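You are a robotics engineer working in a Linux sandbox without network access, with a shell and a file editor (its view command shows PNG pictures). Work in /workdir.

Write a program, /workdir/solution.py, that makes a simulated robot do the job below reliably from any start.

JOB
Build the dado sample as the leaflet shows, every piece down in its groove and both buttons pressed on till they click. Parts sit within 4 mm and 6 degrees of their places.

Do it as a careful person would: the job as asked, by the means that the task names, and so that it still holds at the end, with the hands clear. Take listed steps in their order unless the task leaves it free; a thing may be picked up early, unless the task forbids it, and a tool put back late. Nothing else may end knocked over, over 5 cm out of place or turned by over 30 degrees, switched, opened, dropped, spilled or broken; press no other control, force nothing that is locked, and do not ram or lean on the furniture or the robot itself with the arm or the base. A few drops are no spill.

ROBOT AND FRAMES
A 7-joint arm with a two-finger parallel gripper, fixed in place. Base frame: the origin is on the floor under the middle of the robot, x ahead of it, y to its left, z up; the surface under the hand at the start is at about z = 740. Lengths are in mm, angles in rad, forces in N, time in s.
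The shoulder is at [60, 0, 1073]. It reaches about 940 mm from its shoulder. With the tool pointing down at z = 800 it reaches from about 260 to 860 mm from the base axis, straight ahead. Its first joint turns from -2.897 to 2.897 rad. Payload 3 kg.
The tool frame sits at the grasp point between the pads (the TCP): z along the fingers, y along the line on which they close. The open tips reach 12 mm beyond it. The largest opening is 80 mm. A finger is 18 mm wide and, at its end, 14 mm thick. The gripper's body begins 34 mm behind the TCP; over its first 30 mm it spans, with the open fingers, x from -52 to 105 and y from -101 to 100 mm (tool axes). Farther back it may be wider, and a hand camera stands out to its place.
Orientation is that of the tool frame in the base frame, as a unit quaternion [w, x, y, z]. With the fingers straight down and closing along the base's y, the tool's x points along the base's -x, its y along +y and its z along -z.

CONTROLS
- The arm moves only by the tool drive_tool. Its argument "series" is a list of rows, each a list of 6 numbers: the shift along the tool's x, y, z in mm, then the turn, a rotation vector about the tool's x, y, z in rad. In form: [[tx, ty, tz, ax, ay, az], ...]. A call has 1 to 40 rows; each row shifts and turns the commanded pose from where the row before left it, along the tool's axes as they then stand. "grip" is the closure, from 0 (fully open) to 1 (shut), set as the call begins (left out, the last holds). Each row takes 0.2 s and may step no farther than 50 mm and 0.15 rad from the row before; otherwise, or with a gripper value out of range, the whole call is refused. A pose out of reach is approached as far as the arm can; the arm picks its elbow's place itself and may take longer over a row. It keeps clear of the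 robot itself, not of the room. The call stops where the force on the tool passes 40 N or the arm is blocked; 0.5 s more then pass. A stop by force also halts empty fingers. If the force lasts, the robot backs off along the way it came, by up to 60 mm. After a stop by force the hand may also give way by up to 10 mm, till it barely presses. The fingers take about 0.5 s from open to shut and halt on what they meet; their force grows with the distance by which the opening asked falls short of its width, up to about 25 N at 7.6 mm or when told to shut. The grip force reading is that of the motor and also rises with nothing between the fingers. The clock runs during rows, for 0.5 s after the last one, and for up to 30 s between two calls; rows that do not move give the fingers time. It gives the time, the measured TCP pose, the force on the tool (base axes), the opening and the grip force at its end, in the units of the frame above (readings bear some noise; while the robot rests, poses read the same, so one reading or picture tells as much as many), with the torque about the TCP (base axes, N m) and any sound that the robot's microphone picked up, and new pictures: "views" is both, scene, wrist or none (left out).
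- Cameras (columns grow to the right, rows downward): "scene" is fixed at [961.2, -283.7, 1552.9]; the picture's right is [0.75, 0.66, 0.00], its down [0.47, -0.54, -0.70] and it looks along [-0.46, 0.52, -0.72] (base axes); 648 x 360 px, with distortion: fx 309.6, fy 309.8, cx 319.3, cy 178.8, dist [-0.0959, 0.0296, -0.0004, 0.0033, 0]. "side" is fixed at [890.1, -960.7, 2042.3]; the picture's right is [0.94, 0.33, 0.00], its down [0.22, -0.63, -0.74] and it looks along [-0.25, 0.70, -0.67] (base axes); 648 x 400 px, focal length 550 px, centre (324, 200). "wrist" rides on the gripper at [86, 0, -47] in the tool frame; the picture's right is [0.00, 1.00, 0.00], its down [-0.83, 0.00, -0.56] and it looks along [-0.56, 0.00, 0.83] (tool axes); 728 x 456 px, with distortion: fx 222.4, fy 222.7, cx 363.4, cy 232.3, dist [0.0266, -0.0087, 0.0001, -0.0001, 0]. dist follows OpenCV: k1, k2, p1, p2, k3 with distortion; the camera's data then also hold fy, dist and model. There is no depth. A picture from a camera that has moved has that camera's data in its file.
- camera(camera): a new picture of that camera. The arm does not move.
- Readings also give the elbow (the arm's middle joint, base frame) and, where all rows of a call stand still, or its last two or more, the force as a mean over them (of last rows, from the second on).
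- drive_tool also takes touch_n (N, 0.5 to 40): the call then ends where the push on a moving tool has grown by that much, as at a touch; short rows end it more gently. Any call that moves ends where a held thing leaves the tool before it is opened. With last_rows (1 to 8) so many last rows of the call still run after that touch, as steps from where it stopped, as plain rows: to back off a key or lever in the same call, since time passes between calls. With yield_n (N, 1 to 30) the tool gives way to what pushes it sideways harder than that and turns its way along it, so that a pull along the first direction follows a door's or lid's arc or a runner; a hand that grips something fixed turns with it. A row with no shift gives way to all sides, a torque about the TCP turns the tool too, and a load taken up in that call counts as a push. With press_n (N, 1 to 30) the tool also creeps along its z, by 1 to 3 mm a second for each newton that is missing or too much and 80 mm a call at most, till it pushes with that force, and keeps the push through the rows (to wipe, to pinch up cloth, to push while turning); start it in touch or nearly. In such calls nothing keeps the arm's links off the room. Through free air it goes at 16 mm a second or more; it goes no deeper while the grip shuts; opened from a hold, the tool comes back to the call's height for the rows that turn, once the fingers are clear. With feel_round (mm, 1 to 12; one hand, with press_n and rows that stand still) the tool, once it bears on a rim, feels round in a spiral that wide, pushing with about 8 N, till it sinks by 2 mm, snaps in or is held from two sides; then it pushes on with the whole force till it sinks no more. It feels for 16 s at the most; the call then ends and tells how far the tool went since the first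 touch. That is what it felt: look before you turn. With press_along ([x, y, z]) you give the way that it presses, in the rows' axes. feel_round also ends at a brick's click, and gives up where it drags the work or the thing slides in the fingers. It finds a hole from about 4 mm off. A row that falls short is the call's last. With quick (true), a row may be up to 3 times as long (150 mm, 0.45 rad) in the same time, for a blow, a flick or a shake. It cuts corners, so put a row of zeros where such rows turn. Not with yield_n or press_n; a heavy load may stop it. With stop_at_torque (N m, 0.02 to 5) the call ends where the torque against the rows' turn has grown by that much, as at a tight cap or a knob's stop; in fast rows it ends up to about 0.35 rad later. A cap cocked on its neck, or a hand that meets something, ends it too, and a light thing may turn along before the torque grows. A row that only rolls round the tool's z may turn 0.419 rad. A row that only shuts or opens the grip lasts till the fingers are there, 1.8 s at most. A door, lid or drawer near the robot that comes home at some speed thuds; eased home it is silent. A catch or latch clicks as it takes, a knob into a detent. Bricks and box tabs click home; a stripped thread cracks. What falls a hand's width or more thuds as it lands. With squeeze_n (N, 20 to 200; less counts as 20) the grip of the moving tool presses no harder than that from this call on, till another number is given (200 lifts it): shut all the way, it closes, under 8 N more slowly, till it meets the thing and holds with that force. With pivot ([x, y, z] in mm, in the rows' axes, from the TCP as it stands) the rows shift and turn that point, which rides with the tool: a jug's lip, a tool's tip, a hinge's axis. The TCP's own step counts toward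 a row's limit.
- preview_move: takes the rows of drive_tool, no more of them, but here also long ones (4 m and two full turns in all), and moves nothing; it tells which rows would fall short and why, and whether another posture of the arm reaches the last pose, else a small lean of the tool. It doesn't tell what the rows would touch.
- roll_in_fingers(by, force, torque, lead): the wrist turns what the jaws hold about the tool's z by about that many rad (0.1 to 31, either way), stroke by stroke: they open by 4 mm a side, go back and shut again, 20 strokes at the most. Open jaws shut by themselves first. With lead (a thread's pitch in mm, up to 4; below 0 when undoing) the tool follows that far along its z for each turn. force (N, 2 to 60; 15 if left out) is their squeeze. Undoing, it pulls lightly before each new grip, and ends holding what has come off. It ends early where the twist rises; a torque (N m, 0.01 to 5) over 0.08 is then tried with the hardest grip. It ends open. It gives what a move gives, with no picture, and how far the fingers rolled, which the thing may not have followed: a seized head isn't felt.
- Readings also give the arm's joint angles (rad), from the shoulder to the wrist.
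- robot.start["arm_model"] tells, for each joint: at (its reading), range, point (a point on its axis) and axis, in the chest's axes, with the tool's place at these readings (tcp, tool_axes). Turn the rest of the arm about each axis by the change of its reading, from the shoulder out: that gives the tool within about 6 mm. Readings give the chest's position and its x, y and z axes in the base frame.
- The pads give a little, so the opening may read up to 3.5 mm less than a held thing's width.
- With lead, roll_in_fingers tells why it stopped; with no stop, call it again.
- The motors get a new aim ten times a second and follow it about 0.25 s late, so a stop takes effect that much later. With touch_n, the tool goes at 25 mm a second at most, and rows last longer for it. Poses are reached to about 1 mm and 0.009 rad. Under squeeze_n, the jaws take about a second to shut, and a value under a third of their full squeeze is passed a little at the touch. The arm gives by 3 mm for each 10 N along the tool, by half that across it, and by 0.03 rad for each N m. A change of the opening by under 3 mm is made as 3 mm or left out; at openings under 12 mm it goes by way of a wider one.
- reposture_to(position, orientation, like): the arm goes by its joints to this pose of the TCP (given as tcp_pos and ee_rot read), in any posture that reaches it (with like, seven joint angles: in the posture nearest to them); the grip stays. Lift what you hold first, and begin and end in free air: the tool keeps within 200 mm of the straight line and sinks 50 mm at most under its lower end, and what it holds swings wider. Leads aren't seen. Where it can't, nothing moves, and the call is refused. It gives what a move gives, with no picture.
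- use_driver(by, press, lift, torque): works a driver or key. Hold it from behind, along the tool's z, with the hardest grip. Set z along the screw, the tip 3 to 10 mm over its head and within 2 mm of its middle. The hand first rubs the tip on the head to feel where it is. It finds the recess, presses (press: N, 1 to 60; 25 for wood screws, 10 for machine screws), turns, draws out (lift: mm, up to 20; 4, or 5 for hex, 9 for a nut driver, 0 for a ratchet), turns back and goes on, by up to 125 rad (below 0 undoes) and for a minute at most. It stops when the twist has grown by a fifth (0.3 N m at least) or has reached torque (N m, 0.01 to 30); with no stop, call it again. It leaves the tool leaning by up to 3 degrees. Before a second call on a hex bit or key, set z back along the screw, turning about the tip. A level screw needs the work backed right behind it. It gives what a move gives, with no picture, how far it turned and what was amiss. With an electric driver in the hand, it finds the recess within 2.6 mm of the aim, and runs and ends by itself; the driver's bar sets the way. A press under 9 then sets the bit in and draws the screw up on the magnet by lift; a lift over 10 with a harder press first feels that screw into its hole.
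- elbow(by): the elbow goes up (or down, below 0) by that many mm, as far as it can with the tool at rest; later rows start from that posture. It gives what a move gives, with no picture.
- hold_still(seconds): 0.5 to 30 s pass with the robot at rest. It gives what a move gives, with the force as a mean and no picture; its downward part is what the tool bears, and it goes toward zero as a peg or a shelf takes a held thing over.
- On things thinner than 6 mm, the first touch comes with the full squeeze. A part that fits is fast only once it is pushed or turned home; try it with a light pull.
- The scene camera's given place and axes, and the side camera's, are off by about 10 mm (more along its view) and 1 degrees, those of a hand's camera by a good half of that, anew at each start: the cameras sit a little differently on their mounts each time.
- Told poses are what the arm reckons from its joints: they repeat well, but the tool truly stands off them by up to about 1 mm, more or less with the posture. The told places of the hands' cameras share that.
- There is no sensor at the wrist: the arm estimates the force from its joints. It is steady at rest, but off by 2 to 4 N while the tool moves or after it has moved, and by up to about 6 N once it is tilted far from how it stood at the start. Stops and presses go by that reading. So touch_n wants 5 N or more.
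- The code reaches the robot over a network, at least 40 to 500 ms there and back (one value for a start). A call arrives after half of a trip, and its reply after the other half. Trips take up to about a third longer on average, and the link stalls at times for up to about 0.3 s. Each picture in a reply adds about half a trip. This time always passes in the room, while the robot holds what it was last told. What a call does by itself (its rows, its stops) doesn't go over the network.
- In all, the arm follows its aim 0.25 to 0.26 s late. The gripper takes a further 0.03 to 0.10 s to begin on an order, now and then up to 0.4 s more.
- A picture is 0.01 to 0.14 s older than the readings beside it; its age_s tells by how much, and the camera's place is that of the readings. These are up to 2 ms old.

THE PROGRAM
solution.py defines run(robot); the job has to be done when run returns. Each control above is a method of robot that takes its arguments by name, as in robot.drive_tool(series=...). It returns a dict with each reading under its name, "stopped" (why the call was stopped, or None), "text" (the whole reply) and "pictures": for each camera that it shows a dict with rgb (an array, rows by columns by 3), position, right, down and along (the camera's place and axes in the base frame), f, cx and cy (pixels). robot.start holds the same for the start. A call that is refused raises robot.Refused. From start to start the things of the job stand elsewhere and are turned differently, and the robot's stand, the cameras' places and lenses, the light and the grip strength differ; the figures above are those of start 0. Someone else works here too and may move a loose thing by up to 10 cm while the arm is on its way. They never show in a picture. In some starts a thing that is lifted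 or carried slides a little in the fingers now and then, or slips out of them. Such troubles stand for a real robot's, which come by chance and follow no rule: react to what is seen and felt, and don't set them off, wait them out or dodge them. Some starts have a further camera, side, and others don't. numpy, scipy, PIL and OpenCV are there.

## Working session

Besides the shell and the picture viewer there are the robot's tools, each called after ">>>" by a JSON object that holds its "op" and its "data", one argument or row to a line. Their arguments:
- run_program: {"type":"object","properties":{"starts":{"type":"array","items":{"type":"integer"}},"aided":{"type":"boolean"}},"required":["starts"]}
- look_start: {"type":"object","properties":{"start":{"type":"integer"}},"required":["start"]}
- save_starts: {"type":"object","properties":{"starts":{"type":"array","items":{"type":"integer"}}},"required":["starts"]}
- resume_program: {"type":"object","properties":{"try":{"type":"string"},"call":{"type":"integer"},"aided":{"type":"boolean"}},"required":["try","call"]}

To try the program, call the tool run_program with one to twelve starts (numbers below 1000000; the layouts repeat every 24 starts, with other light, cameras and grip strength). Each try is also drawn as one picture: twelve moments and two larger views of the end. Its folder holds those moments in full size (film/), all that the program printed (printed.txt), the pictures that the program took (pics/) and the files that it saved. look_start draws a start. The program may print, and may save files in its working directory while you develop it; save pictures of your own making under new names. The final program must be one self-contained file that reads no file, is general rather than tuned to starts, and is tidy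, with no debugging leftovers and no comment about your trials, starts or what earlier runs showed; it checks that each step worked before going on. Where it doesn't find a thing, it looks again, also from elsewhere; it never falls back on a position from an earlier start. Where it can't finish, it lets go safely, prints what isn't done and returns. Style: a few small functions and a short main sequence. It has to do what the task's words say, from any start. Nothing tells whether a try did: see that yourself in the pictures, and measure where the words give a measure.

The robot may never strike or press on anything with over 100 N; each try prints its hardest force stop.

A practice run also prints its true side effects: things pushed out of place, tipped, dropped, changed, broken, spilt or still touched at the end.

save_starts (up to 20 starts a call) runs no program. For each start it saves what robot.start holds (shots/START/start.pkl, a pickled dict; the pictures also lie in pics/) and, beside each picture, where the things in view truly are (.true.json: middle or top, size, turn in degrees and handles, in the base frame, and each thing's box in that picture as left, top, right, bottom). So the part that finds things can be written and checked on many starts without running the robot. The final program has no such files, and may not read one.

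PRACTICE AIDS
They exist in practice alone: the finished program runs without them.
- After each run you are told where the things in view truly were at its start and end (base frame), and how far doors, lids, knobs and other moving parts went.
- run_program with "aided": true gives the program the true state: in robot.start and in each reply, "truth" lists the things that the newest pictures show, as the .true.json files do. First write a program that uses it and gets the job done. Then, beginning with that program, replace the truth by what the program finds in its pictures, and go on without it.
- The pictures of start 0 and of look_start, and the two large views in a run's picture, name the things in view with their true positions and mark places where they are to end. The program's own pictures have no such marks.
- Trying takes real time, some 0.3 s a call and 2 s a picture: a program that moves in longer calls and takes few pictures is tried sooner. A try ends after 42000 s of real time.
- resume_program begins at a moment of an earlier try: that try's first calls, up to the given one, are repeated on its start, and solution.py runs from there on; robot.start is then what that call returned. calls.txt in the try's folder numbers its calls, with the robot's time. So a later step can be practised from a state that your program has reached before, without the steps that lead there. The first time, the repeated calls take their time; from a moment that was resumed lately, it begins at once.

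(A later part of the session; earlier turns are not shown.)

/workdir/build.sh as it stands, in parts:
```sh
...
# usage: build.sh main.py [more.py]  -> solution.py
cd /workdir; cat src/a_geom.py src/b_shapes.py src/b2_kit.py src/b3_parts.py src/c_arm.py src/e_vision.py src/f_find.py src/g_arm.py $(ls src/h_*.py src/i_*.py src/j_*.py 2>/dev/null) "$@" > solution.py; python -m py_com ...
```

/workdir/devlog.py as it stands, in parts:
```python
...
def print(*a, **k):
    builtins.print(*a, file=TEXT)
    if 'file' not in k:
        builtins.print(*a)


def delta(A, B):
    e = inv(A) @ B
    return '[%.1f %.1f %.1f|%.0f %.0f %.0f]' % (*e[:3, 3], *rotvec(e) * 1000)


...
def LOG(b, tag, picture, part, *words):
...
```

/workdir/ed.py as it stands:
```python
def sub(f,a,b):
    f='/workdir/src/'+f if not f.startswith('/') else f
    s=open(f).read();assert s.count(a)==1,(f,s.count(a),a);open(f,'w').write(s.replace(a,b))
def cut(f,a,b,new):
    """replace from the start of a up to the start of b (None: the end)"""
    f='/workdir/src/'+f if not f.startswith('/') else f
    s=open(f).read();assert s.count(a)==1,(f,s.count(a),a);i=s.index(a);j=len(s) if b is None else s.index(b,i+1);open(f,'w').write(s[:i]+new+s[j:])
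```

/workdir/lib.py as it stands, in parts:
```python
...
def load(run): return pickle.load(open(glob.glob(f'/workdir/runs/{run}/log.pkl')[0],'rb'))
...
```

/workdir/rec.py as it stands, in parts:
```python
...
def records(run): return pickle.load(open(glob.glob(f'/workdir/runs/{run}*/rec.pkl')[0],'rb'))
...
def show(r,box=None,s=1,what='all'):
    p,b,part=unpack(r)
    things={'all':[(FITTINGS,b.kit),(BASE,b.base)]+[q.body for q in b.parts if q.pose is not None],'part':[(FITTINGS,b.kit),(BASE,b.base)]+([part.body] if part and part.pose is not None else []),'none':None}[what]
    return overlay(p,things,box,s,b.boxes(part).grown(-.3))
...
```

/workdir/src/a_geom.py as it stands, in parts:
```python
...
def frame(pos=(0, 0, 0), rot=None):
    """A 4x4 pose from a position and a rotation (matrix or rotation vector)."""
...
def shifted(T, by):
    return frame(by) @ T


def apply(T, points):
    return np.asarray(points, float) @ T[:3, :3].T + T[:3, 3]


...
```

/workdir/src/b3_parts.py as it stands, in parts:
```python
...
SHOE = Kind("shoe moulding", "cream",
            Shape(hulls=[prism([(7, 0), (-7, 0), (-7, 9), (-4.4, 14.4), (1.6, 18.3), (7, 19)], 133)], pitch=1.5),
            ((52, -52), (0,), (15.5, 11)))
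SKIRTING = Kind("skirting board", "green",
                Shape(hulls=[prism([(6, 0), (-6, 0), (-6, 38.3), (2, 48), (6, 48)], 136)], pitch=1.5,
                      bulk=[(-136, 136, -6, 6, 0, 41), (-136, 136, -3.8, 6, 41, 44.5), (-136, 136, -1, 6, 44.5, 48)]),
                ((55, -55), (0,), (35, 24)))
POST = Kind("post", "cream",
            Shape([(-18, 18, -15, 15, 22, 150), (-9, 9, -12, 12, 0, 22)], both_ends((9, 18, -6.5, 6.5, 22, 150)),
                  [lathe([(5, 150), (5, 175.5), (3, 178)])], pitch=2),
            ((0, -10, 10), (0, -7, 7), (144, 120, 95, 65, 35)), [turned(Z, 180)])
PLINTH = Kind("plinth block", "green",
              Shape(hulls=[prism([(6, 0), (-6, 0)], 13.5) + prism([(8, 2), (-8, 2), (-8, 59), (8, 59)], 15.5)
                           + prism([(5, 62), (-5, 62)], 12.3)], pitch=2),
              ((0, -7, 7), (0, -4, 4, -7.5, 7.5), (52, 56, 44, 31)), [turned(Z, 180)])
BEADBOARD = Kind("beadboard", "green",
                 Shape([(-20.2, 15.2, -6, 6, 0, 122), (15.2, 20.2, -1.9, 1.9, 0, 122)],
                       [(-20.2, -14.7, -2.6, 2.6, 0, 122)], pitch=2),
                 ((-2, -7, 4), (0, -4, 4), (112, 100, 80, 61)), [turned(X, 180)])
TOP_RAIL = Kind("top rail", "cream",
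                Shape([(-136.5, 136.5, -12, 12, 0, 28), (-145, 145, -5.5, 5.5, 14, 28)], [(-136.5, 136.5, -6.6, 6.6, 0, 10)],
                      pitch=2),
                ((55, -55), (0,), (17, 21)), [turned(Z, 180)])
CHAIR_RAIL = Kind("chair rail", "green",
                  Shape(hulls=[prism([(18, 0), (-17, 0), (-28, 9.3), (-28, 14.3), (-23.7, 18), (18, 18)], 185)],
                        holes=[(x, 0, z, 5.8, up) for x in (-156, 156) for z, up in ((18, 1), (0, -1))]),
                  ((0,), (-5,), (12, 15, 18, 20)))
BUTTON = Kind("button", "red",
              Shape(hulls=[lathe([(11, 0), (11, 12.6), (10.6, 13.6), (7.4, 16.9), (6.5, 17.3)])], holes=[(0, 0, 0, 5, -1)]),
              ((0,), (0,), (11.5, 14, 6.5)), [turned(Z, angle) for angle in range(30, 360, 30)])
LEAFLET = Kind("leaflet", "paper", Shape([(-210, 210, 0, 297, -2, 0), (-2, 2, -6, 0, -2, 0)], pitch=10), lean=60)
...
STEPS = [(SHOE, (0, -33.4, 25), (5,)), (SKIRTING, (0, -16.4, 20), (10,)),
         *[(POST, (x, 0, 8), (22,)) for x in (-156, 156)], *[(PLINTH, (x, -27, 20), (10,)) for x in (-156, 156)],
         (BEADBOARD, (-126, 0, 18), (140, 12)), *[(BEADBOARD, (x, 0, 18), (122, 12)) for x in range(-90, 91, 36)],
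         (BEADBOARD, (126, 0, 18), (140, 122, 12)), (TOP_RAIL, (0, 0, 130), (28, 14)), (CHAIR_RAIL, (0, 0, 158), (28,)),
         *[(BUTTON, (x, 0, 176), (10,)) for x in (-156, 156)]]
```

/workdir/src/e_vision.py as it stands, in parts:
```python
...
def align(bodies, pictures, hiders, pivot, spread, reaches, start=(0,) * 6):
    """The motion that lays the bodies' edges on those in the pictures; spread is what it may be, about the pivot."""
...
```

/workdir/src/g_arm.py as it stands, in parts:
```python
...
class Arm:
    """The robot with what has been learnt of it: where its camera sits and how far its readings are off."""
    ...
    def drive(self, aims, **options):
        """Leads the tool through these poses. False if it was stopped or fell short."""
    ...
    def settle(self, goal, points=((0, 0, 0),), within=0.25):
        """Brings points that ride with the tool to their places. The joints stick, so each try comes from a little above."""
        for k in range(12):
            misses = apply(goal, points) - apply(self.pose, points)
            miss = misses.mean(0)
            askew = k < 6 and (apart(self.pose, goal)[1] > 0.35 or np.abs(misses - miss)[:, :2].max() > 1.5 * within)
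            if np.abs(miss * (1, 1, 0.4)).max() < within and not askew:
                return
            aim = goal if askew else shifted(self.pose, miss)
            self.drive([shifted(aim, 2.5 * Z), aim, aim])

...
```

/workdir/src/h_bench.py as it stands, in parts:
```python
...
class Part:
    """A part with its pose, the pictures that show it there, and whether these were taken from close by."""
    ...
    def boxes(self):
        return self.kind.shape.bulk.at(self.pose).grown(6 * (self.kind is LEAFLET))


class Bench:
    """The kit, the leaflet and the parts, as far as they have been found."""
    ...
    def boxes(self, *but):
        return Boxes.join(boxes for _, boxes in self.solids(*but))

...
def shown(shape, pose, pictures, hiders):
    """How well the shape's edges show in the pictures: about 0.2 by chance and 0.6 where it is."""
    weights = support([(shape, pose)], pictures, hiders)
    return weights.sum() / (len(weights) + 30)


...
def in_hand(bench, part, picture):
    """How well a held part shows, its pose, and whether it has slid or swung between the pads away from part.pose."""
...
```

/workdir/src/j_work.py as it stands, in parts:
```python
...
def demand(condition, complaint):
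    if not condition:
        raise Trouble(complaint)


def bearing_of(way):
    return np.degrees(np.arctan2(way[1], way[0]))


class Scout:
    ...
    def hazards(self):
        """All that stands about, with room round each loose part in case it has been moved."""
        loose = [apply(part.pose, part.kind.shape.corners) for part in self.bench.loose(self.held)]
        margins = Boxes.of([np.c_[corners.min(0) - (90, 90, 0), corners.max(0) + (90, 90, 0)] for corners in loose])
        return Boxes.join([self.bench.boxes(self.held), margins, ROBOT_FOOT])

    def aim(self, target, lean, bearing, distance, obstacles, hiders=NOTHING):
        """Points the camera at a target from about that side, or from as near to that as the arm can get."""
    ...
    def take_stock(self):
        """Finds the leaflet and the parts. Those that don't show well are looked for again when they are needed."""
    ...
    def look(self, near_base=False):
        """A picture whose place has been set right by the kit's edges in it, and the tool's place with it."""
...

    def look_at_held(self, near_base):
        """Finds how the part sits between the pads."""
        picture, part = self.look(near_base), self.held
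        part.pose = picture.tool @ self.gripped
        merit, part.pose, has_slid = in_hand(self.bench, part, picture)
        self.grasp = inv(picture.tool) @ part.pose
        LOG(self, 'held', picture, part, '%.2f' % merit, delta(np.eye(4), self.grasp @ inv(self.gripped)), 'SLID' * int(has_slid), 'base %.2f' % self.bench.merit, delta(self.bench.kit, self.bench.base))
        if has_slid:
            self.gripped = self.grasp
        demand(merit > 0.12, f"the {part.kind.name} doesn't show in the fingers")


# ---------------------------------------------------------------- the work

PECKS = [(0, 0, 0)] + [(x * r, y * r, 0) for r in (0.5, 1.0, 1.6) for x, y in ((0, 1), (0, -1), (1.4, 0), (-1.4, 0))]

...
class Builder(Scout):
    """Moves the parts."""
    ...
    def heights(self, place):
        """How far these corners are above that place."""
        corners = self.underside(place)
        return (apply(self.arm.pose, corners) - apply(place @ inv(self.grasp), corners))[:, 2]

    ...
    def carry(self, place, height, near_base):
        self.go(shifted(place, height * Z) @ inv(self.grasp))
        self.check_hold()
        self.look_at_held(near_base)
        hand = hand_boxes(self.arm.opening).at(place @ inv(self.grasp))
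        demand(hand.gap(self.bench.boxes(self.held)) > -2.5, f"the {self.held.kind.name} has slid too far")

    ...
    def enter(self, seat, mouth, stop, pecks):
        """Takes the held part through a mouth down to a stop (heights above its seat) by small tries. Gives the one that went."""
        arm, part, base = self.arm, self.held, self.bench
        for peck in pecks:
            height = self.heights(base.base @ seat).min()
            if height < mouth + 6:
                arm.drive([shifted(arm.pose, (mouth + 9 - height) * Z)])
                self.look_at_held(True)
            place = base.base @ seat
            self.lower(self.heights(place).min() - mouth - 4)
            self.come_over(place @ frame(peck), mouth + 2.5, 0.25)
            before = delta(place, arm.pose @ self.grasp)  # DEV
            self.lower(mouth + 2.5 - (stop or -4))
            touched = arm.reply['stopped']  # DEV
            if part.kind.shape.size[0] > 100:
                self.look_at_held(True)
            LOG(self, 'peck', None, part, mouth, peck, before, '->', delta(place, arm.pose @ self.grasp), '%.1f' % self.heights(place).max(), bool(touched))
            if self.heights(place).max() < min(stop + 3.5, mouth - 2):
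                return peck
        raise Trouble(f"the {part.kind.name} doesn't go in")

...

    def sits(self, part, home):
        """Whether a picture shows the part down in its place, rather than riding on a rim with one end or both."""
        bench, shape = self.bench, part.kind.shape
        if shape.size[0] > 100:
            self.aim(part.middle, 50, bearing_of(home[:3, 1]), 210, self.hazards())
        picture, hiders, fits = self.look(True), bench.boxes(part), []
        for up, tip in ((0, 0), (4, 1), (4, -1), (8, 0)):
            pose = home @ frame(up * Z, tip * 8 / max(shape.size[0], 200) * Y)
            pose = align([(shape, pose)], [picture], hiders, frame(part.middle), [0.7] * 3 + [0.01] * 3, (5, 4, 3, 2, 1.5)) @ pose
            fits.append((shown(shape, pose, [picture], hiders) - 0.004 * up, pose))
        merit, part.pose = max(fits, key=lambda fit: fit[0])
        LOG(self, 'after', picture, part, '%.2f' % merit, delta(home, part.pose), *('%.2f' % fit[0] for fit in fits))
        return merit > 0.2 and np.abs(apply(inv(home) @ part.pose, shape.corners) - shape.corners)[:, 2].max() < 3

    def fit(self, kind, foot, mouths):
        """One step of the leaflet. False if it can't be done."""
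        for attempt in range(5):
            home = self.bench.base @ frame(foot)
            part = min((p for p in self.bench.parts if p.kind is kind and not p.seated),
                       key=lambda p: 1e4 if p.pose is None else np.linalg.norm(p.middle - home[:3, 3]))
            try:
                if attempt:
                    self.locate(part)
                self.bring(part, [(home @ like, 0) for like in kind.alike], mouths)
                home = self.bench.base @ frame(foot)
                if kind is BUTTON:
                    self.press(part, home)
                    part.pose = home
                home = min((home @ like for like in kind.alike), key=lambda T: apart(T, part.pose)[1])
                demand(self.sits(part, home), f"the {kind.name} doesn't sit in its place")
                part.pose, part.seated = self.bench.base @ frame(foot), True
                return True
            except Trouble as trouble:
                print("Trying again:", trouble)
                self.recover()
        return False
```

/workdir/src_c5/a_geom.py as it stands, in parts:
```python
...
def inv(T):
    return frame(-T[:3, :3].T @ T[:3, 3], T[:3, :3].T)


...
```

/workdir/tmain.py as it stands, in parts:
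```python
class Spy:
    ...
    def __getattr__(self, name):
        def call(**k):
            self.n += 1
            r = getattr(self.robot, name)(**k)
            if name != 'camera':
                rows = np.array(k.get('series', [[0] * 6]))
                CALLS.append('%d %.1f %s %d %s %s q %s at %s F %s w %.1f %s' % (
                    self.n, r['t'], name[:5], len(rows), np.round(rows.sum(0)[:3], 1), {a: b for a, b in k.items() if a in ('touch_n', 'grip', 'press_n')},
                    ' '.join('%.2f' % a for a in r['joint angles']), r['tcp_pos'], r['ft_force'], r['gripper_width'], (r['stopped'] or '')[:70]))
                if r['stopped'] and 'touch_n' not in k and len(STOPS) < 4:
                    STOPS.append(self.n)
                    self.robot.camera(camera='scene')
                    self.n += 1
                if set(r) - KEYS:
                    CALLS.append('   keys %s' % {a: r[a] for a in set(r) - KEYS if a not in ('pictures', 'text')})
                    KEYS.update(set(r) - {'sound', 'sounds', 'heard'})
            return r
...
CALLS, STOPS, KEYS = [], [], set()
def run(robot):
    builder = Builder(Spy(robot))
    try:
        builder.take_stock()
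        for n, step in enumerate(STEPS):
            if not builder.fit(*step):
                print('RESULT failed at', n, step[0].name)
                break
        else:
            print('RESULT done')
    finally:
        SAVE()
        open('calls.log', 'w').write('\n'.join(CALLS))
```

View /workdir/v/z.png

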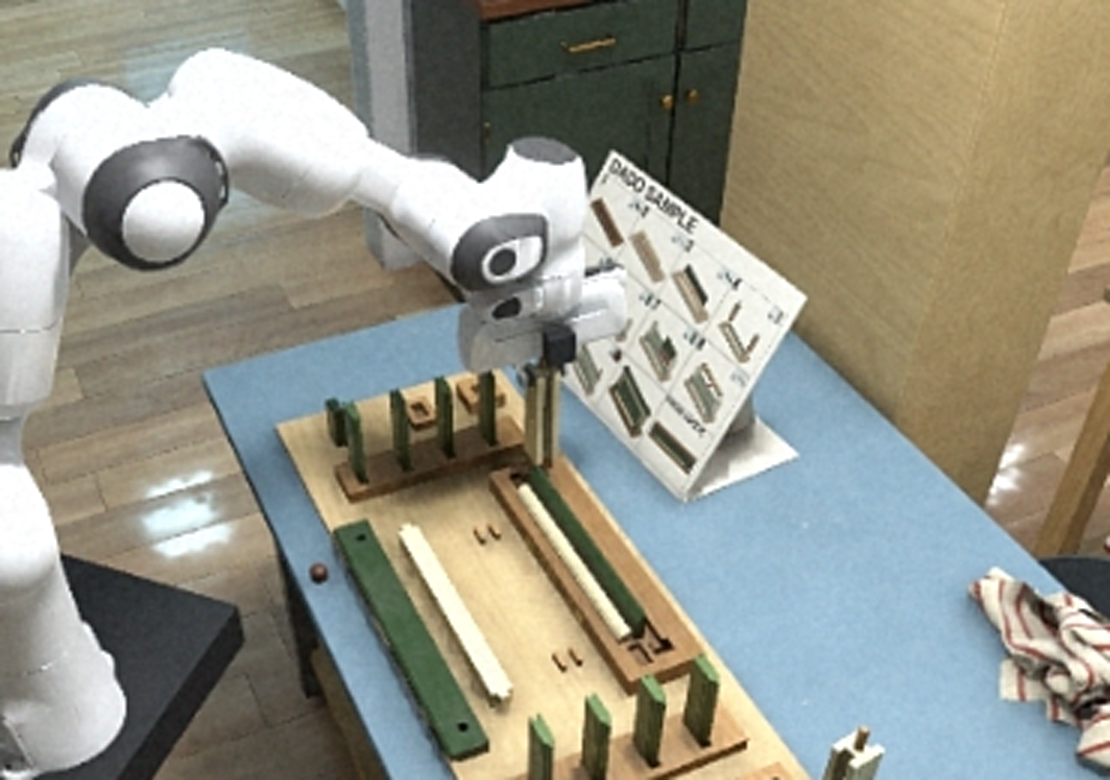

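```bash
cd /workdir && python - <<'E'
from ed import *
sub('b3_parts.py','''(POST, (x, 0, 8), (22,)) for x in (-156, 156)], *[(PLINTH, (x, -27, 20), (10,))''','''(POST, (x, 0, 8), (38, 22)) for x in (-156, 156)], *[(PLINTH, (x, -27, 20), (138, 10))''')
sub('g_arm.py','''            self.drive([shifted(aim, 2.5 * Z), aim, aim])''','''            if not self.drive([shifted(aim, 2.5 * Z), aim, aim], touch_n=10):
                return''')
cut('j_work.py','    def look_at_held(','''

# ---------------------------------------------------------------- the work''','''    def look_at_held(self, near_base):
        """Finds how the part sits between the pads. False if it doesn't show."""
        picture, part = self.look(near_base), self.held
        part.pose = picture.tool @ self.gripped
        merit, pose, has_slid = in_hand(self.bench, part, picture)
        if merit > 0.22:
            self.grasp = inv(picture.tool) @ pose
            self.gripped = self.grasp if has_slid else self.gripped
        part.pose = picture.tool @ self.grasp
        LOG(self, 'held', picture, part, '%.2f' % merit, delta(np.eye(4), inv(picture.tool) @ pose @ inv(self.gripped)), 'SLID' * int(has_slid), 'base %.2f' % self.bench.merit, delta(self.bench.kit, self.bench.base))
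        return merit > 0.22
''')
sub('j_work.py','''        self.look_at_held(near_base)
        hand =''','''        demand(self.look_at_held(near_base), f"the {self.held.kind.name} doesn't show in the fingers")
        hand =''')
cut('j_work.py','    def sits(self','    def fit(self','''    def sits(self, part, home):
        """Whether the part is seen to be down in its place, rather than riding on a rim with one end or both."""
        bench, shape = self.bench, part.kind.shape
        for side in (None, 0, 35, -35)[int(shape.size[0] > 100):]:
            if side is not None:
                self.aim(part.middle, 50, bearing_of(bench.base[:3, 1]) + side, 150 + shape.size[0] / 5, self.hazards())
            picture, hiders, fits = self.look(True), bench.boxes(part), []
            for up, tip in ((0, 0), (4, 1), (4, -1), (8, 0)):
                pose = home @ frame(up * Z, tip * 8 / max(shape.size[0], 200) * Y)
                pose = align([(shape, pose)], [picture], hiders, frame(part.middle), [0.7] * 3 + [0.01] * 3, (5, 4, 3, 2, 1.5)) @ pose
                fits.append((shown(shape, pose, [picture], hiders) - 0.004 * up, pose))
            merit, pose = max(fits, key=lambda fit: fit[0])
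            LOG(self, 'after', picture, part, side, '%.2f' % merit, delta(home, pose), *('%.2f' % fit[0] for fit in fits))
            if merit > 0.3 and np.abs(apply(inv(home) @ pose, shape.corners) - shape.corners)[:, 2].max() < 3:
                return True
        return False

''')
sub('j_work.py','''            if self.heights(place).max() < min(stop + 3.5, mouth - 2):''','''            if self.heights(place).max() < min(stop + 3.5 + 5 * (part.kind is BUTTON), mouth - 2):''')
E
sed -i 's/t=b.arm.reply\[.t.\])/t=b.arm.reply["t"], n=getattr(b.arm.robot, "n", 0))/' devlog.py
cat > mkres.py <<'E'
# mkres.py RUN N [stepindex] -> resume.py ; prints the call to resume from. Record N must be taken with an empty hand.
from rec import *
import base64
run,n=sys.argv[1],int(sys.argv[2]);r=dict(records(run)[n]);r.pop('picture')
d=glob.glob(f'/workdir/runs/{run}*')[0];s=int(d.split('start')[1].split('_')[0])
st=pickle.load(open(f'/workdir/shots/{s}/start.pkl','rb'))
for k in list(st['pictures']):
    if k!='wrist': del st['pictures'][k]
st['pictures']['wrist'].pop('rgb');st.pop('truth',None)
if r['tag']=='after': a,T,_=r['parts'][r['part']];r['parts'][r['part']]=(a,T,True)
call=r.get('n') or [int(l.split()[0]) for l in open(d+'/calls.txt') if float(l.split()[1])<=r['t']+0.05][-1]
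open('resume.py','w').write(f'''

import base64
def begin(robot):
    r, st = pickle.loads(base64.b64decode({base64.b64encode(pickle.dumps((r,st)))!r}))
    now, robot.start, robot.n = robot.start, st, {call}
    B = Builder.__new__(Builder); B.arm = Arm(robot); B.held = B.gripped = B.grasp = None
    B.arm.mount, B.arm.drift = r['mount'], r['drift']
    B.arm.reply = robot.hold_still(seconds=0.5)
    b = B.bench = Bench.__new__(Bench); b.kit, b.board_colour, b.base, b.parts = r['kit'], r['board'], r['base'], []
    K = {{k.name: k for k in (LEAFLET, CHAIR_RAIL, SKIRTING, TOP_RAIL, SHOE, POST, PLINTH, BUTTON, BEADBOARD)}}
    for n, T, s in r['parts']:
        b.parts.append(Part(K[n], T)); b.parts[-1].seated = s
    return B
''')
print('resume_program try',os.path.basename(d),'call',call,'seated',sum(p[2] for p in r['parts']))
E
python - <<'E'
s=open('/workdir/tmain.py').read()
s=s.replace('''    builder = Builder(Spy(robot))
    try:
        builder.take_stock()
        for n, step in enumerate(STEPS):
''','''    builder = begin(Spy(robot)) if 'begin' in globals() else Builder(Spy(robot))
    try:
        if 'begin' not in globals():
            builder.take_stock()
        for n, step in list(enumerate(STEPS))[sum(p.seated for p in builder.bench.parts):]:
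''').replace("if set(r) - KEYS:","r.pop('stops so far', 0)\n                if {a for a in r if 'in row' not in a} - KEYS:").replace("not in ('pictures', 'text')","not in ('pictures', 'text') and KEYS")
open('/workdir/tmain.py','w').write(s)
E
export OMP_NUM_THREADS=1; python mkres.py 022_start0 81 && ./build.sh devlog.py resume.py tmain.py
```

```text
resume_program try 022_start0 call 658 seated 13
```

>>> {"op": "resume_program", "data": {
  "try": "022_start0",
  "call": 658
}}

```text
start 0: the program ran to its end; ended at 1704 s after 376 calls; force stops 0; side effects: none; picture: runs/023_start0/film.png
truly, at the start (base frame, mm): beadboard middle [251.0, 414.0, 813.0], turned -45.0 degrees; beadboard middle [294.0, 456.0, 813.0], turned -45.0 degrees; beadboard middle [336.0, 498.0, 813.0], turned -45.0 degrees; beadboard middle [378.0, 541.0, 813.0], turned -45.0 degrees; fluted post middle [381.0, 647.0, 841.0], turned 50.0 degrees; plinth block middle [209.0, 475.0, 783.0], turned 130.0 degrees; beadboard middle [626.0, 39.0, 813.0], turned -45.0 degrees; beadboard middle [668.0, 81.0, 813.0], turned -45.0 degrees; beadboard middle [711.0, 124.0, 813.0], turned -45.0 degrees; beadboard middle [753.0, 166.0, 813.0], turned -45.0 degrees; fluted post middle [792.0, 270.0, 829.0], turned 122.0 degrees; plinth block middle [845.0, 173.0, 783.0], turned 131.0 degrees; skirting board middle [515.0, 303.0, 776.0], turned -45.0 degrees; shoe moulding middle [484.0, 271.0, 761.0], turned -45.0 degrees; grooved top rail middle [450.0, 237.0, 766.0], turned -45.0 degrees; chair rail middle [408.0, 196.0, 761.0], turned -45.0 degrees
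truly, at the end (base frame, mm): beadboard middle [541.0, 406.0, 831.0], turned -45.0 degrees; beadboard middle [668.0, 279.0, 831.0], turned -45.0 degrees; beadboard middle [642.0, 305.0, 831.0], turned -46.0 degrees; beadboard middle [516.0, 431.0, 831.0], turned -46.0 degrees; fluted post middle [470.0, 478.0, 849.0], turned 135.0 degrees; plinth block middle [450.0, 459.0, 803.0], turned -45.0 degrees; beadboard middle [617.0, 330.0, 831.0], turned -46.0 degrees; beadboard middle [591.0, 356.0, 831.0], turned -45.0 degrees; beadboard middle [490.0, 457.0, 831.0], turned -45.0 degrees; beadboard middle [566.0, 381.0, 831.0], turned -45.0 degrees; fluted post middle [690.0, 257.0, 849.0], turned -44.0 degrees; plinth block middle [670.0, 238.0, 803.0], turned 135.0 degrees; skirting board middle [568.0, 356.0, 796.0], turned -45.0 degrees; shoe moulding middle [556.0, 343.0, 786.0], turned -45.0 degrees; grooved top rail middle [579.0, 368.0, 896.0], turned 135.0 degrees; chair rail middle [576.0, 364.0, 919.0], turned -45.0 degrees
Trying again: the fingers have missed the button
RESULT done
```

```bash
cd /workdir && cut -c1-420 runs/023_start0/log.txt; grep -A1 "touch_n': \(15\|25\|38\)" runs/023_start0/calls.log | cut -c1-260 | head -20; grep keys runs/023_start0/calls.log | cut -c1-200
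```

```text
1096 1149    plan beadb lean -0/0 gap 12.0/5.0 at [ -7.   0. 115.] w12 @(126,-0,79) tilt 0 yaw 0
1105 1162 #0 hover beadb 0.38 0.38 [-1.2 -0.3 0.5|-0 -2 16]
1110 1173    down beadb [0.4 -0.0 0.9|-1 -5 -1] None 32.0
1112 1174    grip beadb [0.4 -0.0 0.9|-1 -7 -3] 11.9 25.1
1129 1184 #1 held beadb 0.43 [0.0 -0.1 1.0|2 -0 -0]  base 0.40 [-0.7 -0.5 0.0|-0 0 1]
1149 1194    peck beadb 140 (0, 0, 0) [-0.3 0.0 143.0|-2 3 -2] -> [-0.8 -0.5 127.3|-2 3 -2] 127.4 False
1154 1195 #2 held beadb 0.42 [0.1 -0.1 0.9|2 -0 -0]  base 0.30 [-0.7 -0.6 0.0|-0 0 -2]
1191 1206    peck beadb 122 (0, 0, 0) [0.2 -0.1 124.4|-3 3 2] -> [-0.6 0.3 16.0|2 2 1] 16.0 False
1196 1207 #3 held beadb 0.00 [0.0 -0.0 -0.0|0 -0 -0]  base 0.27 [-1.1 -0.9 0.0|0 0 -1]
1246 1221    peck beadb 12 (0, 0, 0) [-0.1 0.0 14.2|1 3 -0] -> [-0.8 0.4 0.0|3 4 2] 0.1 True
1250 1223 #4 after beadb None 0.00 [-0.0 0.0 0.0|-0 -0 -0] 0.00 -0.02 -0.02 -0.03
1255 1230 #5 after beadb 0 0.45 [0.3 0.1 0.3|-2 1 0] 0.45 0.02 0.14 0.17
1255 1230    plan top r lean 0/0 gap 5.3/6.0 at [55.  0. 24.] w24 @(-1,-0,144) tilt 0 yaw 0
1262 1240 #6 hover top r 0.58 0.58 [1.0 0.1 0.0|0 -0 -1]
1265 1245    down top r [0.0 0.3 0.0|0 4 -1] None 32.0
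1267 1246    grip top r [0.0 0.3 -0.1|0 4 -1] 23.8 25.0
1284 1260 #7 held top r 0.47 [0.7 0.0 -0.2|-0 1 1]  base 0.21 [-0.7 -1.5 0.0|0 0 4]
1296 1270 #8 held top r 0.51 [0.7 0.0 -0.2|-0 1 1]  base 0.05 [-0.7 -1.5 0.0|0 0 4]
1296 1270    peck top r 28 (0, 0, 0) [-0.0 -0.1 30.9|1 2 -2] -> [-0.1 0.0 18.8|1 1 -2] 19.0 False
1300 1272 #9 held top r 0.45 [0.2 -0.0 -0.2|-0 1 1]  base 0.18 [-1.2 -1.0 0.0|0 0 -1]
1350 1290 #10 held top r 0.48 [0.7 -0.0 -0.2|-0 4 1]  base 0.11 [-1.2 -1.0 0.0|0 0 -1]
1350 1290    peck top r 14 (0, 0, 0) [-0.3 -0.0 16.4|-0 3 -5] -> [0.3 0.9 0.4|2 -3 -3] 0.8 True
1366 1301 #11 after top r 0 0.59 [-0.0 0.9 -0.3|4 -1 -0] 0.59 0.21 0.21 0.14
1366 1301    plan chair lean 0/0 gap 6.0/12.0 at [-0. -5. 18.] w46 @(-0,-5,167) tilt 0 yaw 0
1373 1310 #12 hover chair 0.47 0.52 [3.8 0.1 -0.9|1 1 -1]
1377 1316    down chair [0.2 0.4 0.6|-3 -3 -2] None 65.6
1381 1318    grip chair [0.2 0.3 0.6|-3 -3 6] 45.6 24.8
1394 1326 #13 held chair 0.42 [-0.7 0.1 -0.8|-0 2 -3]  base 0.00 [-0.2 -0.1 0.0|0 0 1]
1405 1333 #14 held chair 0.43 [-0.6 0.1 -0.8|-0 2 -3]  base 0.00 [-0.2 -0.1 0.0|0 0 1]
1405 1333    peck chair 28 (0, 0, 0) [0.0 0.2 30.9|3 4 0] -> [0.2 0.5 27.9|3 4 -0] 28.6 True
1410 1335 #15 held chair 0.44 [-0.7 0.1 -0.8|-0 2 -3]  base 0.00 [-0.2 -0.1 0.0|0 0 1]
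1422 1342 #16 held chair 0.43 [-0.6 0.1 -0.8|-0 1 -2]  base 0.00 [-0.2 -0.1 0.0|0 0 1]
1422 1342    peck chair 28 (0.0, 0.5, 0) [0.1 0.6 30.5|1 3 -0] -> [-0.0 1.6 28.1|3 4 -0] 28.8 True
1427 1344 #17 held chair 0.43 [-0.7 0.2 -0.8|-0 1 -2]  base 0.00 [-0.2 -0.1 0.0|0 0 1]
1439 1352 #18 held chair 0.44 [-0.7 0.2 -0.8|-0 2 -2]  base 0.00 [-0.2 -0.1 0.0|0 0 1]
1439 1352    peck chair 28 (0.0, -0.5, 0) [0.0 -0.6 30.3|-4 3 2] -> [-0.1 -0.1 28.1|-3 4 1] 28.9 True
1444 1353 #19 held chair 0.44 [-0.7 0.2 -0.8|-0 2 -2]  base 0.00 [-0.2 -0.1 0.0|0 0 1]
1453 1358 #20 held chair 0.43 [-0.6 0.2 -0.8|-0 2 -2]  base 0.00 [-0.2 -0.1 0.0|0 0 1]
1453 1358    peck chair 28 (0.7, 0.0, 0) [0.5 -0.1 30.6|-4 3 2] -> [0.6 0.3 28.3|-3 3 1] 29.0 True
1458 1360 #21 held chair 0.44 [-0.7 0.2 -0.8|-0 2 -2]  base 0.00 [-0.2 -0.1 0.0|0 0 1]
1482 1378 #22 held chair 0.43 [-0.6 0.2 -0.9|-0 2 -2]  base 0.00 [-0.2 -0.1 0.0|0 0 1]
1482 1378    peck chair 28 (-0.7, 0.0, 0) [-0.7 -0.1 30.4|-4 4 1] -> [-0.7 0.4 28.0|-4 4 1] 28.8 True
1487 1380 #23 held chair 0.45 [-0.7 0.2 -0.9|-0 2 -2]  base 0.00 [-0.2 -0.1 0.0|0 0 1]
1506 1396 #24 held chair 0.43 [-0.7 0.2 -0.9|-0 2 -2]  base 0.00 [-0.2 -0.1 0.0|0 0 1]
1506 1396    peck chair 28 (0.0, 1.0, 0) [0.1 1.2 30.2|-3 3 1] -> [-0.0 1.5 28.3|-4 4 1] 29.0 True
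1511 1398 #25 held chair 0.45 [-0.7 0.2 -0.9|-0 1 -2]  base 0.00 [-0.2 -0.1 0.0|0 0 1]
1520 1403 #26 held chair 0.45 [-0.7 0.2 -0.9|-0 1 -2]  base 0.00 [-0.2 -0.1 0.0|0 0 1]
1520 1403    peck chair 28 (0.0, -1.0, 0) [-0.0 -0.8 30.7|-4 3 1] -> [-0.1 -0.9 28.2|3 4 1] 28.9 True
1525 1405 #27 held chair 0.43 [-0.0 0.2 -0.9|-0 1 -2]  base 0.00 [-0.2 -0.1 0.0|0 0 1]
1554 1420 #28 held chair 0.46 [-0.5 0.2 -0.9|-0 2 -1]  base 0.00 [-0.2 -0.1 0.0|0 0 1]
1554 1420    peck chair 28 (1.4, 0.0, 0) [1.4 -0.1 30.2|3 4 1] -> [2.4 0.1 0.4|3 4 -2] 1.1 True
1564 1431 #29 after chair 0 0.54 [-0.0 0.1 -0.1|-12 -0 1] 0.54 0.20 0.19 0.11
1581 1450 #32 locate butto 2.8 @(-183,-108,9) tilt 0 yaw -102 moved 0.5
1581 1450    plan butto lean 0/0 gap 5.1/5.0 at [ 0. -0. 17.] w22 @(-156,-0,185) tilt 0 yaw 30
1591 1461 #33 hover butto 0.42 0.01 [0.0 -0.0 -0.0|0 -0 -28]
1595 1468    down butto [-0.3 0.2 0.6|-3 -3 2] None 34.0
1596 1469    grip butto [-0.2 0.1 0.6|-3 -3 2] 0.0 19.3
Trying again: the fingers have missed the button
1622 1499 #36 locate butto 2.2 @(-193,-188,9) tilt 0 yaw 88 moved 81.2
1642 1525 #39 locate butto 2.9 @(-193,-188,9) tilt 0 yaw 88 moved 0.5
1643 1525    plan butto lean 0/0 gap 5.0/5.0 at [ 0. -0. 17.] w22 @(-156,-0,185) tilt 0 yaw 30
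1650 1534 #40 hover butto 0.43 0.13 [0.1 0.0 0.0|0 -0 -26]
1654 1541    down butto [-0.3 0.9 -0.8|-1 -5 -1] None 33.7
1655 1542    grip butto [-0.3 0.9 -0.8|-1 -5 -1] 21.1 25.8
1666 1550 #41 held butto 0.24 [-0.3 -0.0 -0.7|0 -0 -0]  base 0.26 [-0.4 0.1 0.0|-0 0 2]
1693 1569    peck butto 10 (0, 0, 0) [-0.1 -0.2 12.4|1 1 4] -> [0.8 0.0 2.4|1 1 4] 2.4 True
1711 1590    press butto 6 [0.6 -0.5 -3.7|-5 -2 0] [-1.3, -0.2, 1.3] 
1724 1594    press butto 15 [1.5 -0.8 -3.4|4 5 0] [-0.6, 0.8, 0.7] 
1739 1600    press butto 25 [1.0 -1.0 -2.5|-0 6 0] [-1.7, -0.8, 0.9] 
1755 1605    press butto 38 [2.2 -1.7 -2.2|3 11 2] [-2.7, -3.2, 26.3] t: 1605.0 ; tcp_pos: [470.2, 480.4, 958.6] ; ee_rot: [-0.002, 0.992, 0.129, 0.005] ; ft_force: [-2.7, -3.2, 26.3] ; moment: [-0.1, -0.24, 0.06] ; gripper_width: 0.0 ; gripper_force: 19.3 ; joint angles: [0.792, 0.368, 0.079, 1.874, -0.04, 0.89, -2.51] ; elbow: [189.2, 140.1, 1338.0] ; joints allow a turn about the tool's z of: [5.236, -1.222] ; che
1762 1607 #42 after butto None 0.31 [0.3 -0.6 0.4|-0 -0 -0] 0.31 0.19 0.09 0.12
1782 1632 #45 locate butto 2.5 @(420,-190,9) tilt 0 yaw 47 moved 0.8
1783 1632    plan butto lean 0/0 gap 5.0/5.0 at [ 0. -0. 17.] w22 @(156,-1,185) tilt 0 yaw 30
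1789 1640 #46 hover butto 0.41 0.18 [-0.0 0.1 0.0|-0 -0 -28]
1792 1645    down butto [0.1 -0.2 0.4|-0 0 2] None 42.2
1793 1646    grip butto [0.1 -0.2 0.4|-0 0 2] 21.1 25.2
1803 1653 #47 held butto 0.29 [-1.9 0.0 -0.6|-0 -0 -0]  base 0.34 [-0.3 -0.2 0.0|-0 0 -2]
1827 1666    peck butto 10 (0, 0, 0) [0.1 0.2 12.4|1 -0 5] -> [0.9 0.6 2.5|1 -0 5] 2.5 True
1844 1680    press butto 6 [0.6 0.3 -3.8|1 -4 -4] [-0.6, -0.7, 0.9] 
1859 1684    press butto 15 [-0.1 0.5 -3.7|-3 -4 -4] [-0.4, 1.0, 0.2] 
1879 1690    press butto 25 [-0.4 0.6 -2.6|-5 -6 4] [-1.6, 0.2, 0.9] 
1894 1696    press butto 38 [-1.1 1.8 -2.6|-14 -10 4] [-3.3, -1.4, 24.4] t: 1695.5 ; tcp_pos: [690.6, 258.3, 958.8] ; ee_rot: [0.006, 0.134, 0.991, 0.006] ; ft_force: [-3.3, -1.4, 24.4] ; moment: [0.17, -0.18, 0.15] ; gripper_width: 0.0 ; gripper_force: 19.5 ; joint angles: [0.379, 0.508, 0.01, 1.653, -0.002, 0.965, 0.656] ; elbow: [268.9, 83.9, 1308.9] ; joints allow a turn about the tool's z of: [1.571, -4.712] ; c
1902 1698 #48 after butto None 0.21 [-0.6 0.2 3.6|-0 -40 0] 0.11 0.18 0.21 0.08
1907 1704 #49 after butto 0 0.31 [-0.2 0.8 0.8|0 0 -0] 0.31 0.19 0.23 0.04
RESULT done
965 1593.9 drive 21 [-0.7  0.7 20.9] {'touch_n': 15} q 0.80 0.36 0.07 1.88 -0.03 0.90 -2.52 at [469.8, 479.3, 959.8] F [-0.6, 0.8, 0.7] w 0.0 stopped in row 14: the force on the tool changed by as much as was ask
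966 1595.0 drive 2 [ 0. -0. -3.] {} q 0.80 0.36 0.07 1.87 -0.03 0.91 -2.52 at [468.8, 478.6, 961.9] F [-1.0, 0.4, -1.6] w 0.0 
967 1599.5 drive 20 [-0.3  0.4 19.5] {'touch_n': 25} q 0.80 0.36 0.07 1.88 -0.04 0.90 -2.51 at [469.3, 479.4, 958.9] F [-1.7, -0.8, 0.9] w 0.0 stopped in row 19: the force on the tool changed by as much as was ask
   keys {'stopped in row 19': "the force on the tool changed by as much as was asked; the commanded pose now lies on the row's line, as far along as the tool got", 'heard': 'snap'}
--
969 1605.0 drive 19 [-0.1  0.4 18.3] {'touch_n': 38} q 0.79 0.37 0.08 1.87 -0.04 0.89 -2.51 at [470.2, 480.4, 958.6] F [-2.7, -3.2, 26.3] w 0.0 
970 1606.0 drive 2 [ 0. -0. -3.] {} q 0.79 0.37 0.08 1.88 -0.04 0.89 -2.51 at [469.8, 480.0, 958.6] F [-1.4, -2.8, 21.1] w 0.0 
--
1022 1684.4 drive 21 [-0.5 -0.1 20.8] {'touch_n': 15} q 0.38 0.50 0.01 1.65 -0.01 0.98 0.65 at [689.3, 257.4, 959.9] F [-0.4, 1.0, 0.2] w 0.0 stopped in row 13: the force on the tool changed by as much as was ask
1023 1685.4 drive 2 [-0.  0. -3.] {} q 0.38 0.50 0.01 1.64 -0.01 1.00 0.65 at [689.0, 256.8, 962.0] F [-1.5, 1.0, -2.8] w 0.0 
1024 1689.9 drive 20 [-0.1  0.1 19.8] {'touch_n': 25} q 0.38 0.51 0.01 1.65 -0.00 0.98 0.66 at [689.6, 257.4, 958.8] F [-1.6, 0.2, 0.9] w 0.0 stopped in row 19: the force on the tool changed by as much as was ask
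   keys {'heard': 'snap'}
--
1026 1695.5 drive 19 [-0.6  0.7 18.6] {'touch_n': 38} q 0.38 0.51 0.01 1.65 -0.00 0.96 0.66 at [690.6, 258.3, 958.8] F [-3.3, -1.4, 24.4] w 0.0 
1027 1696.5 drive 2 [-0.  0. -3.] {} q 0.38 0.51 0.01 1.65 -0.00 0.97 0.66 at [691.0, 258.3, 958.8] F [-4.1, -0.9, 20.8] w 0.0 
   keys {}
   keys {"joints allow a turn about the tool's z of": [0.873, -5.411]}
   keys {'stopped in row 19': "the force on the tool changed by as much as was asked; the commanded pose now lies on the row's line, as far along as the tool got", 'heard': 'snap'}
   keys {'heard': 'snap'}
```

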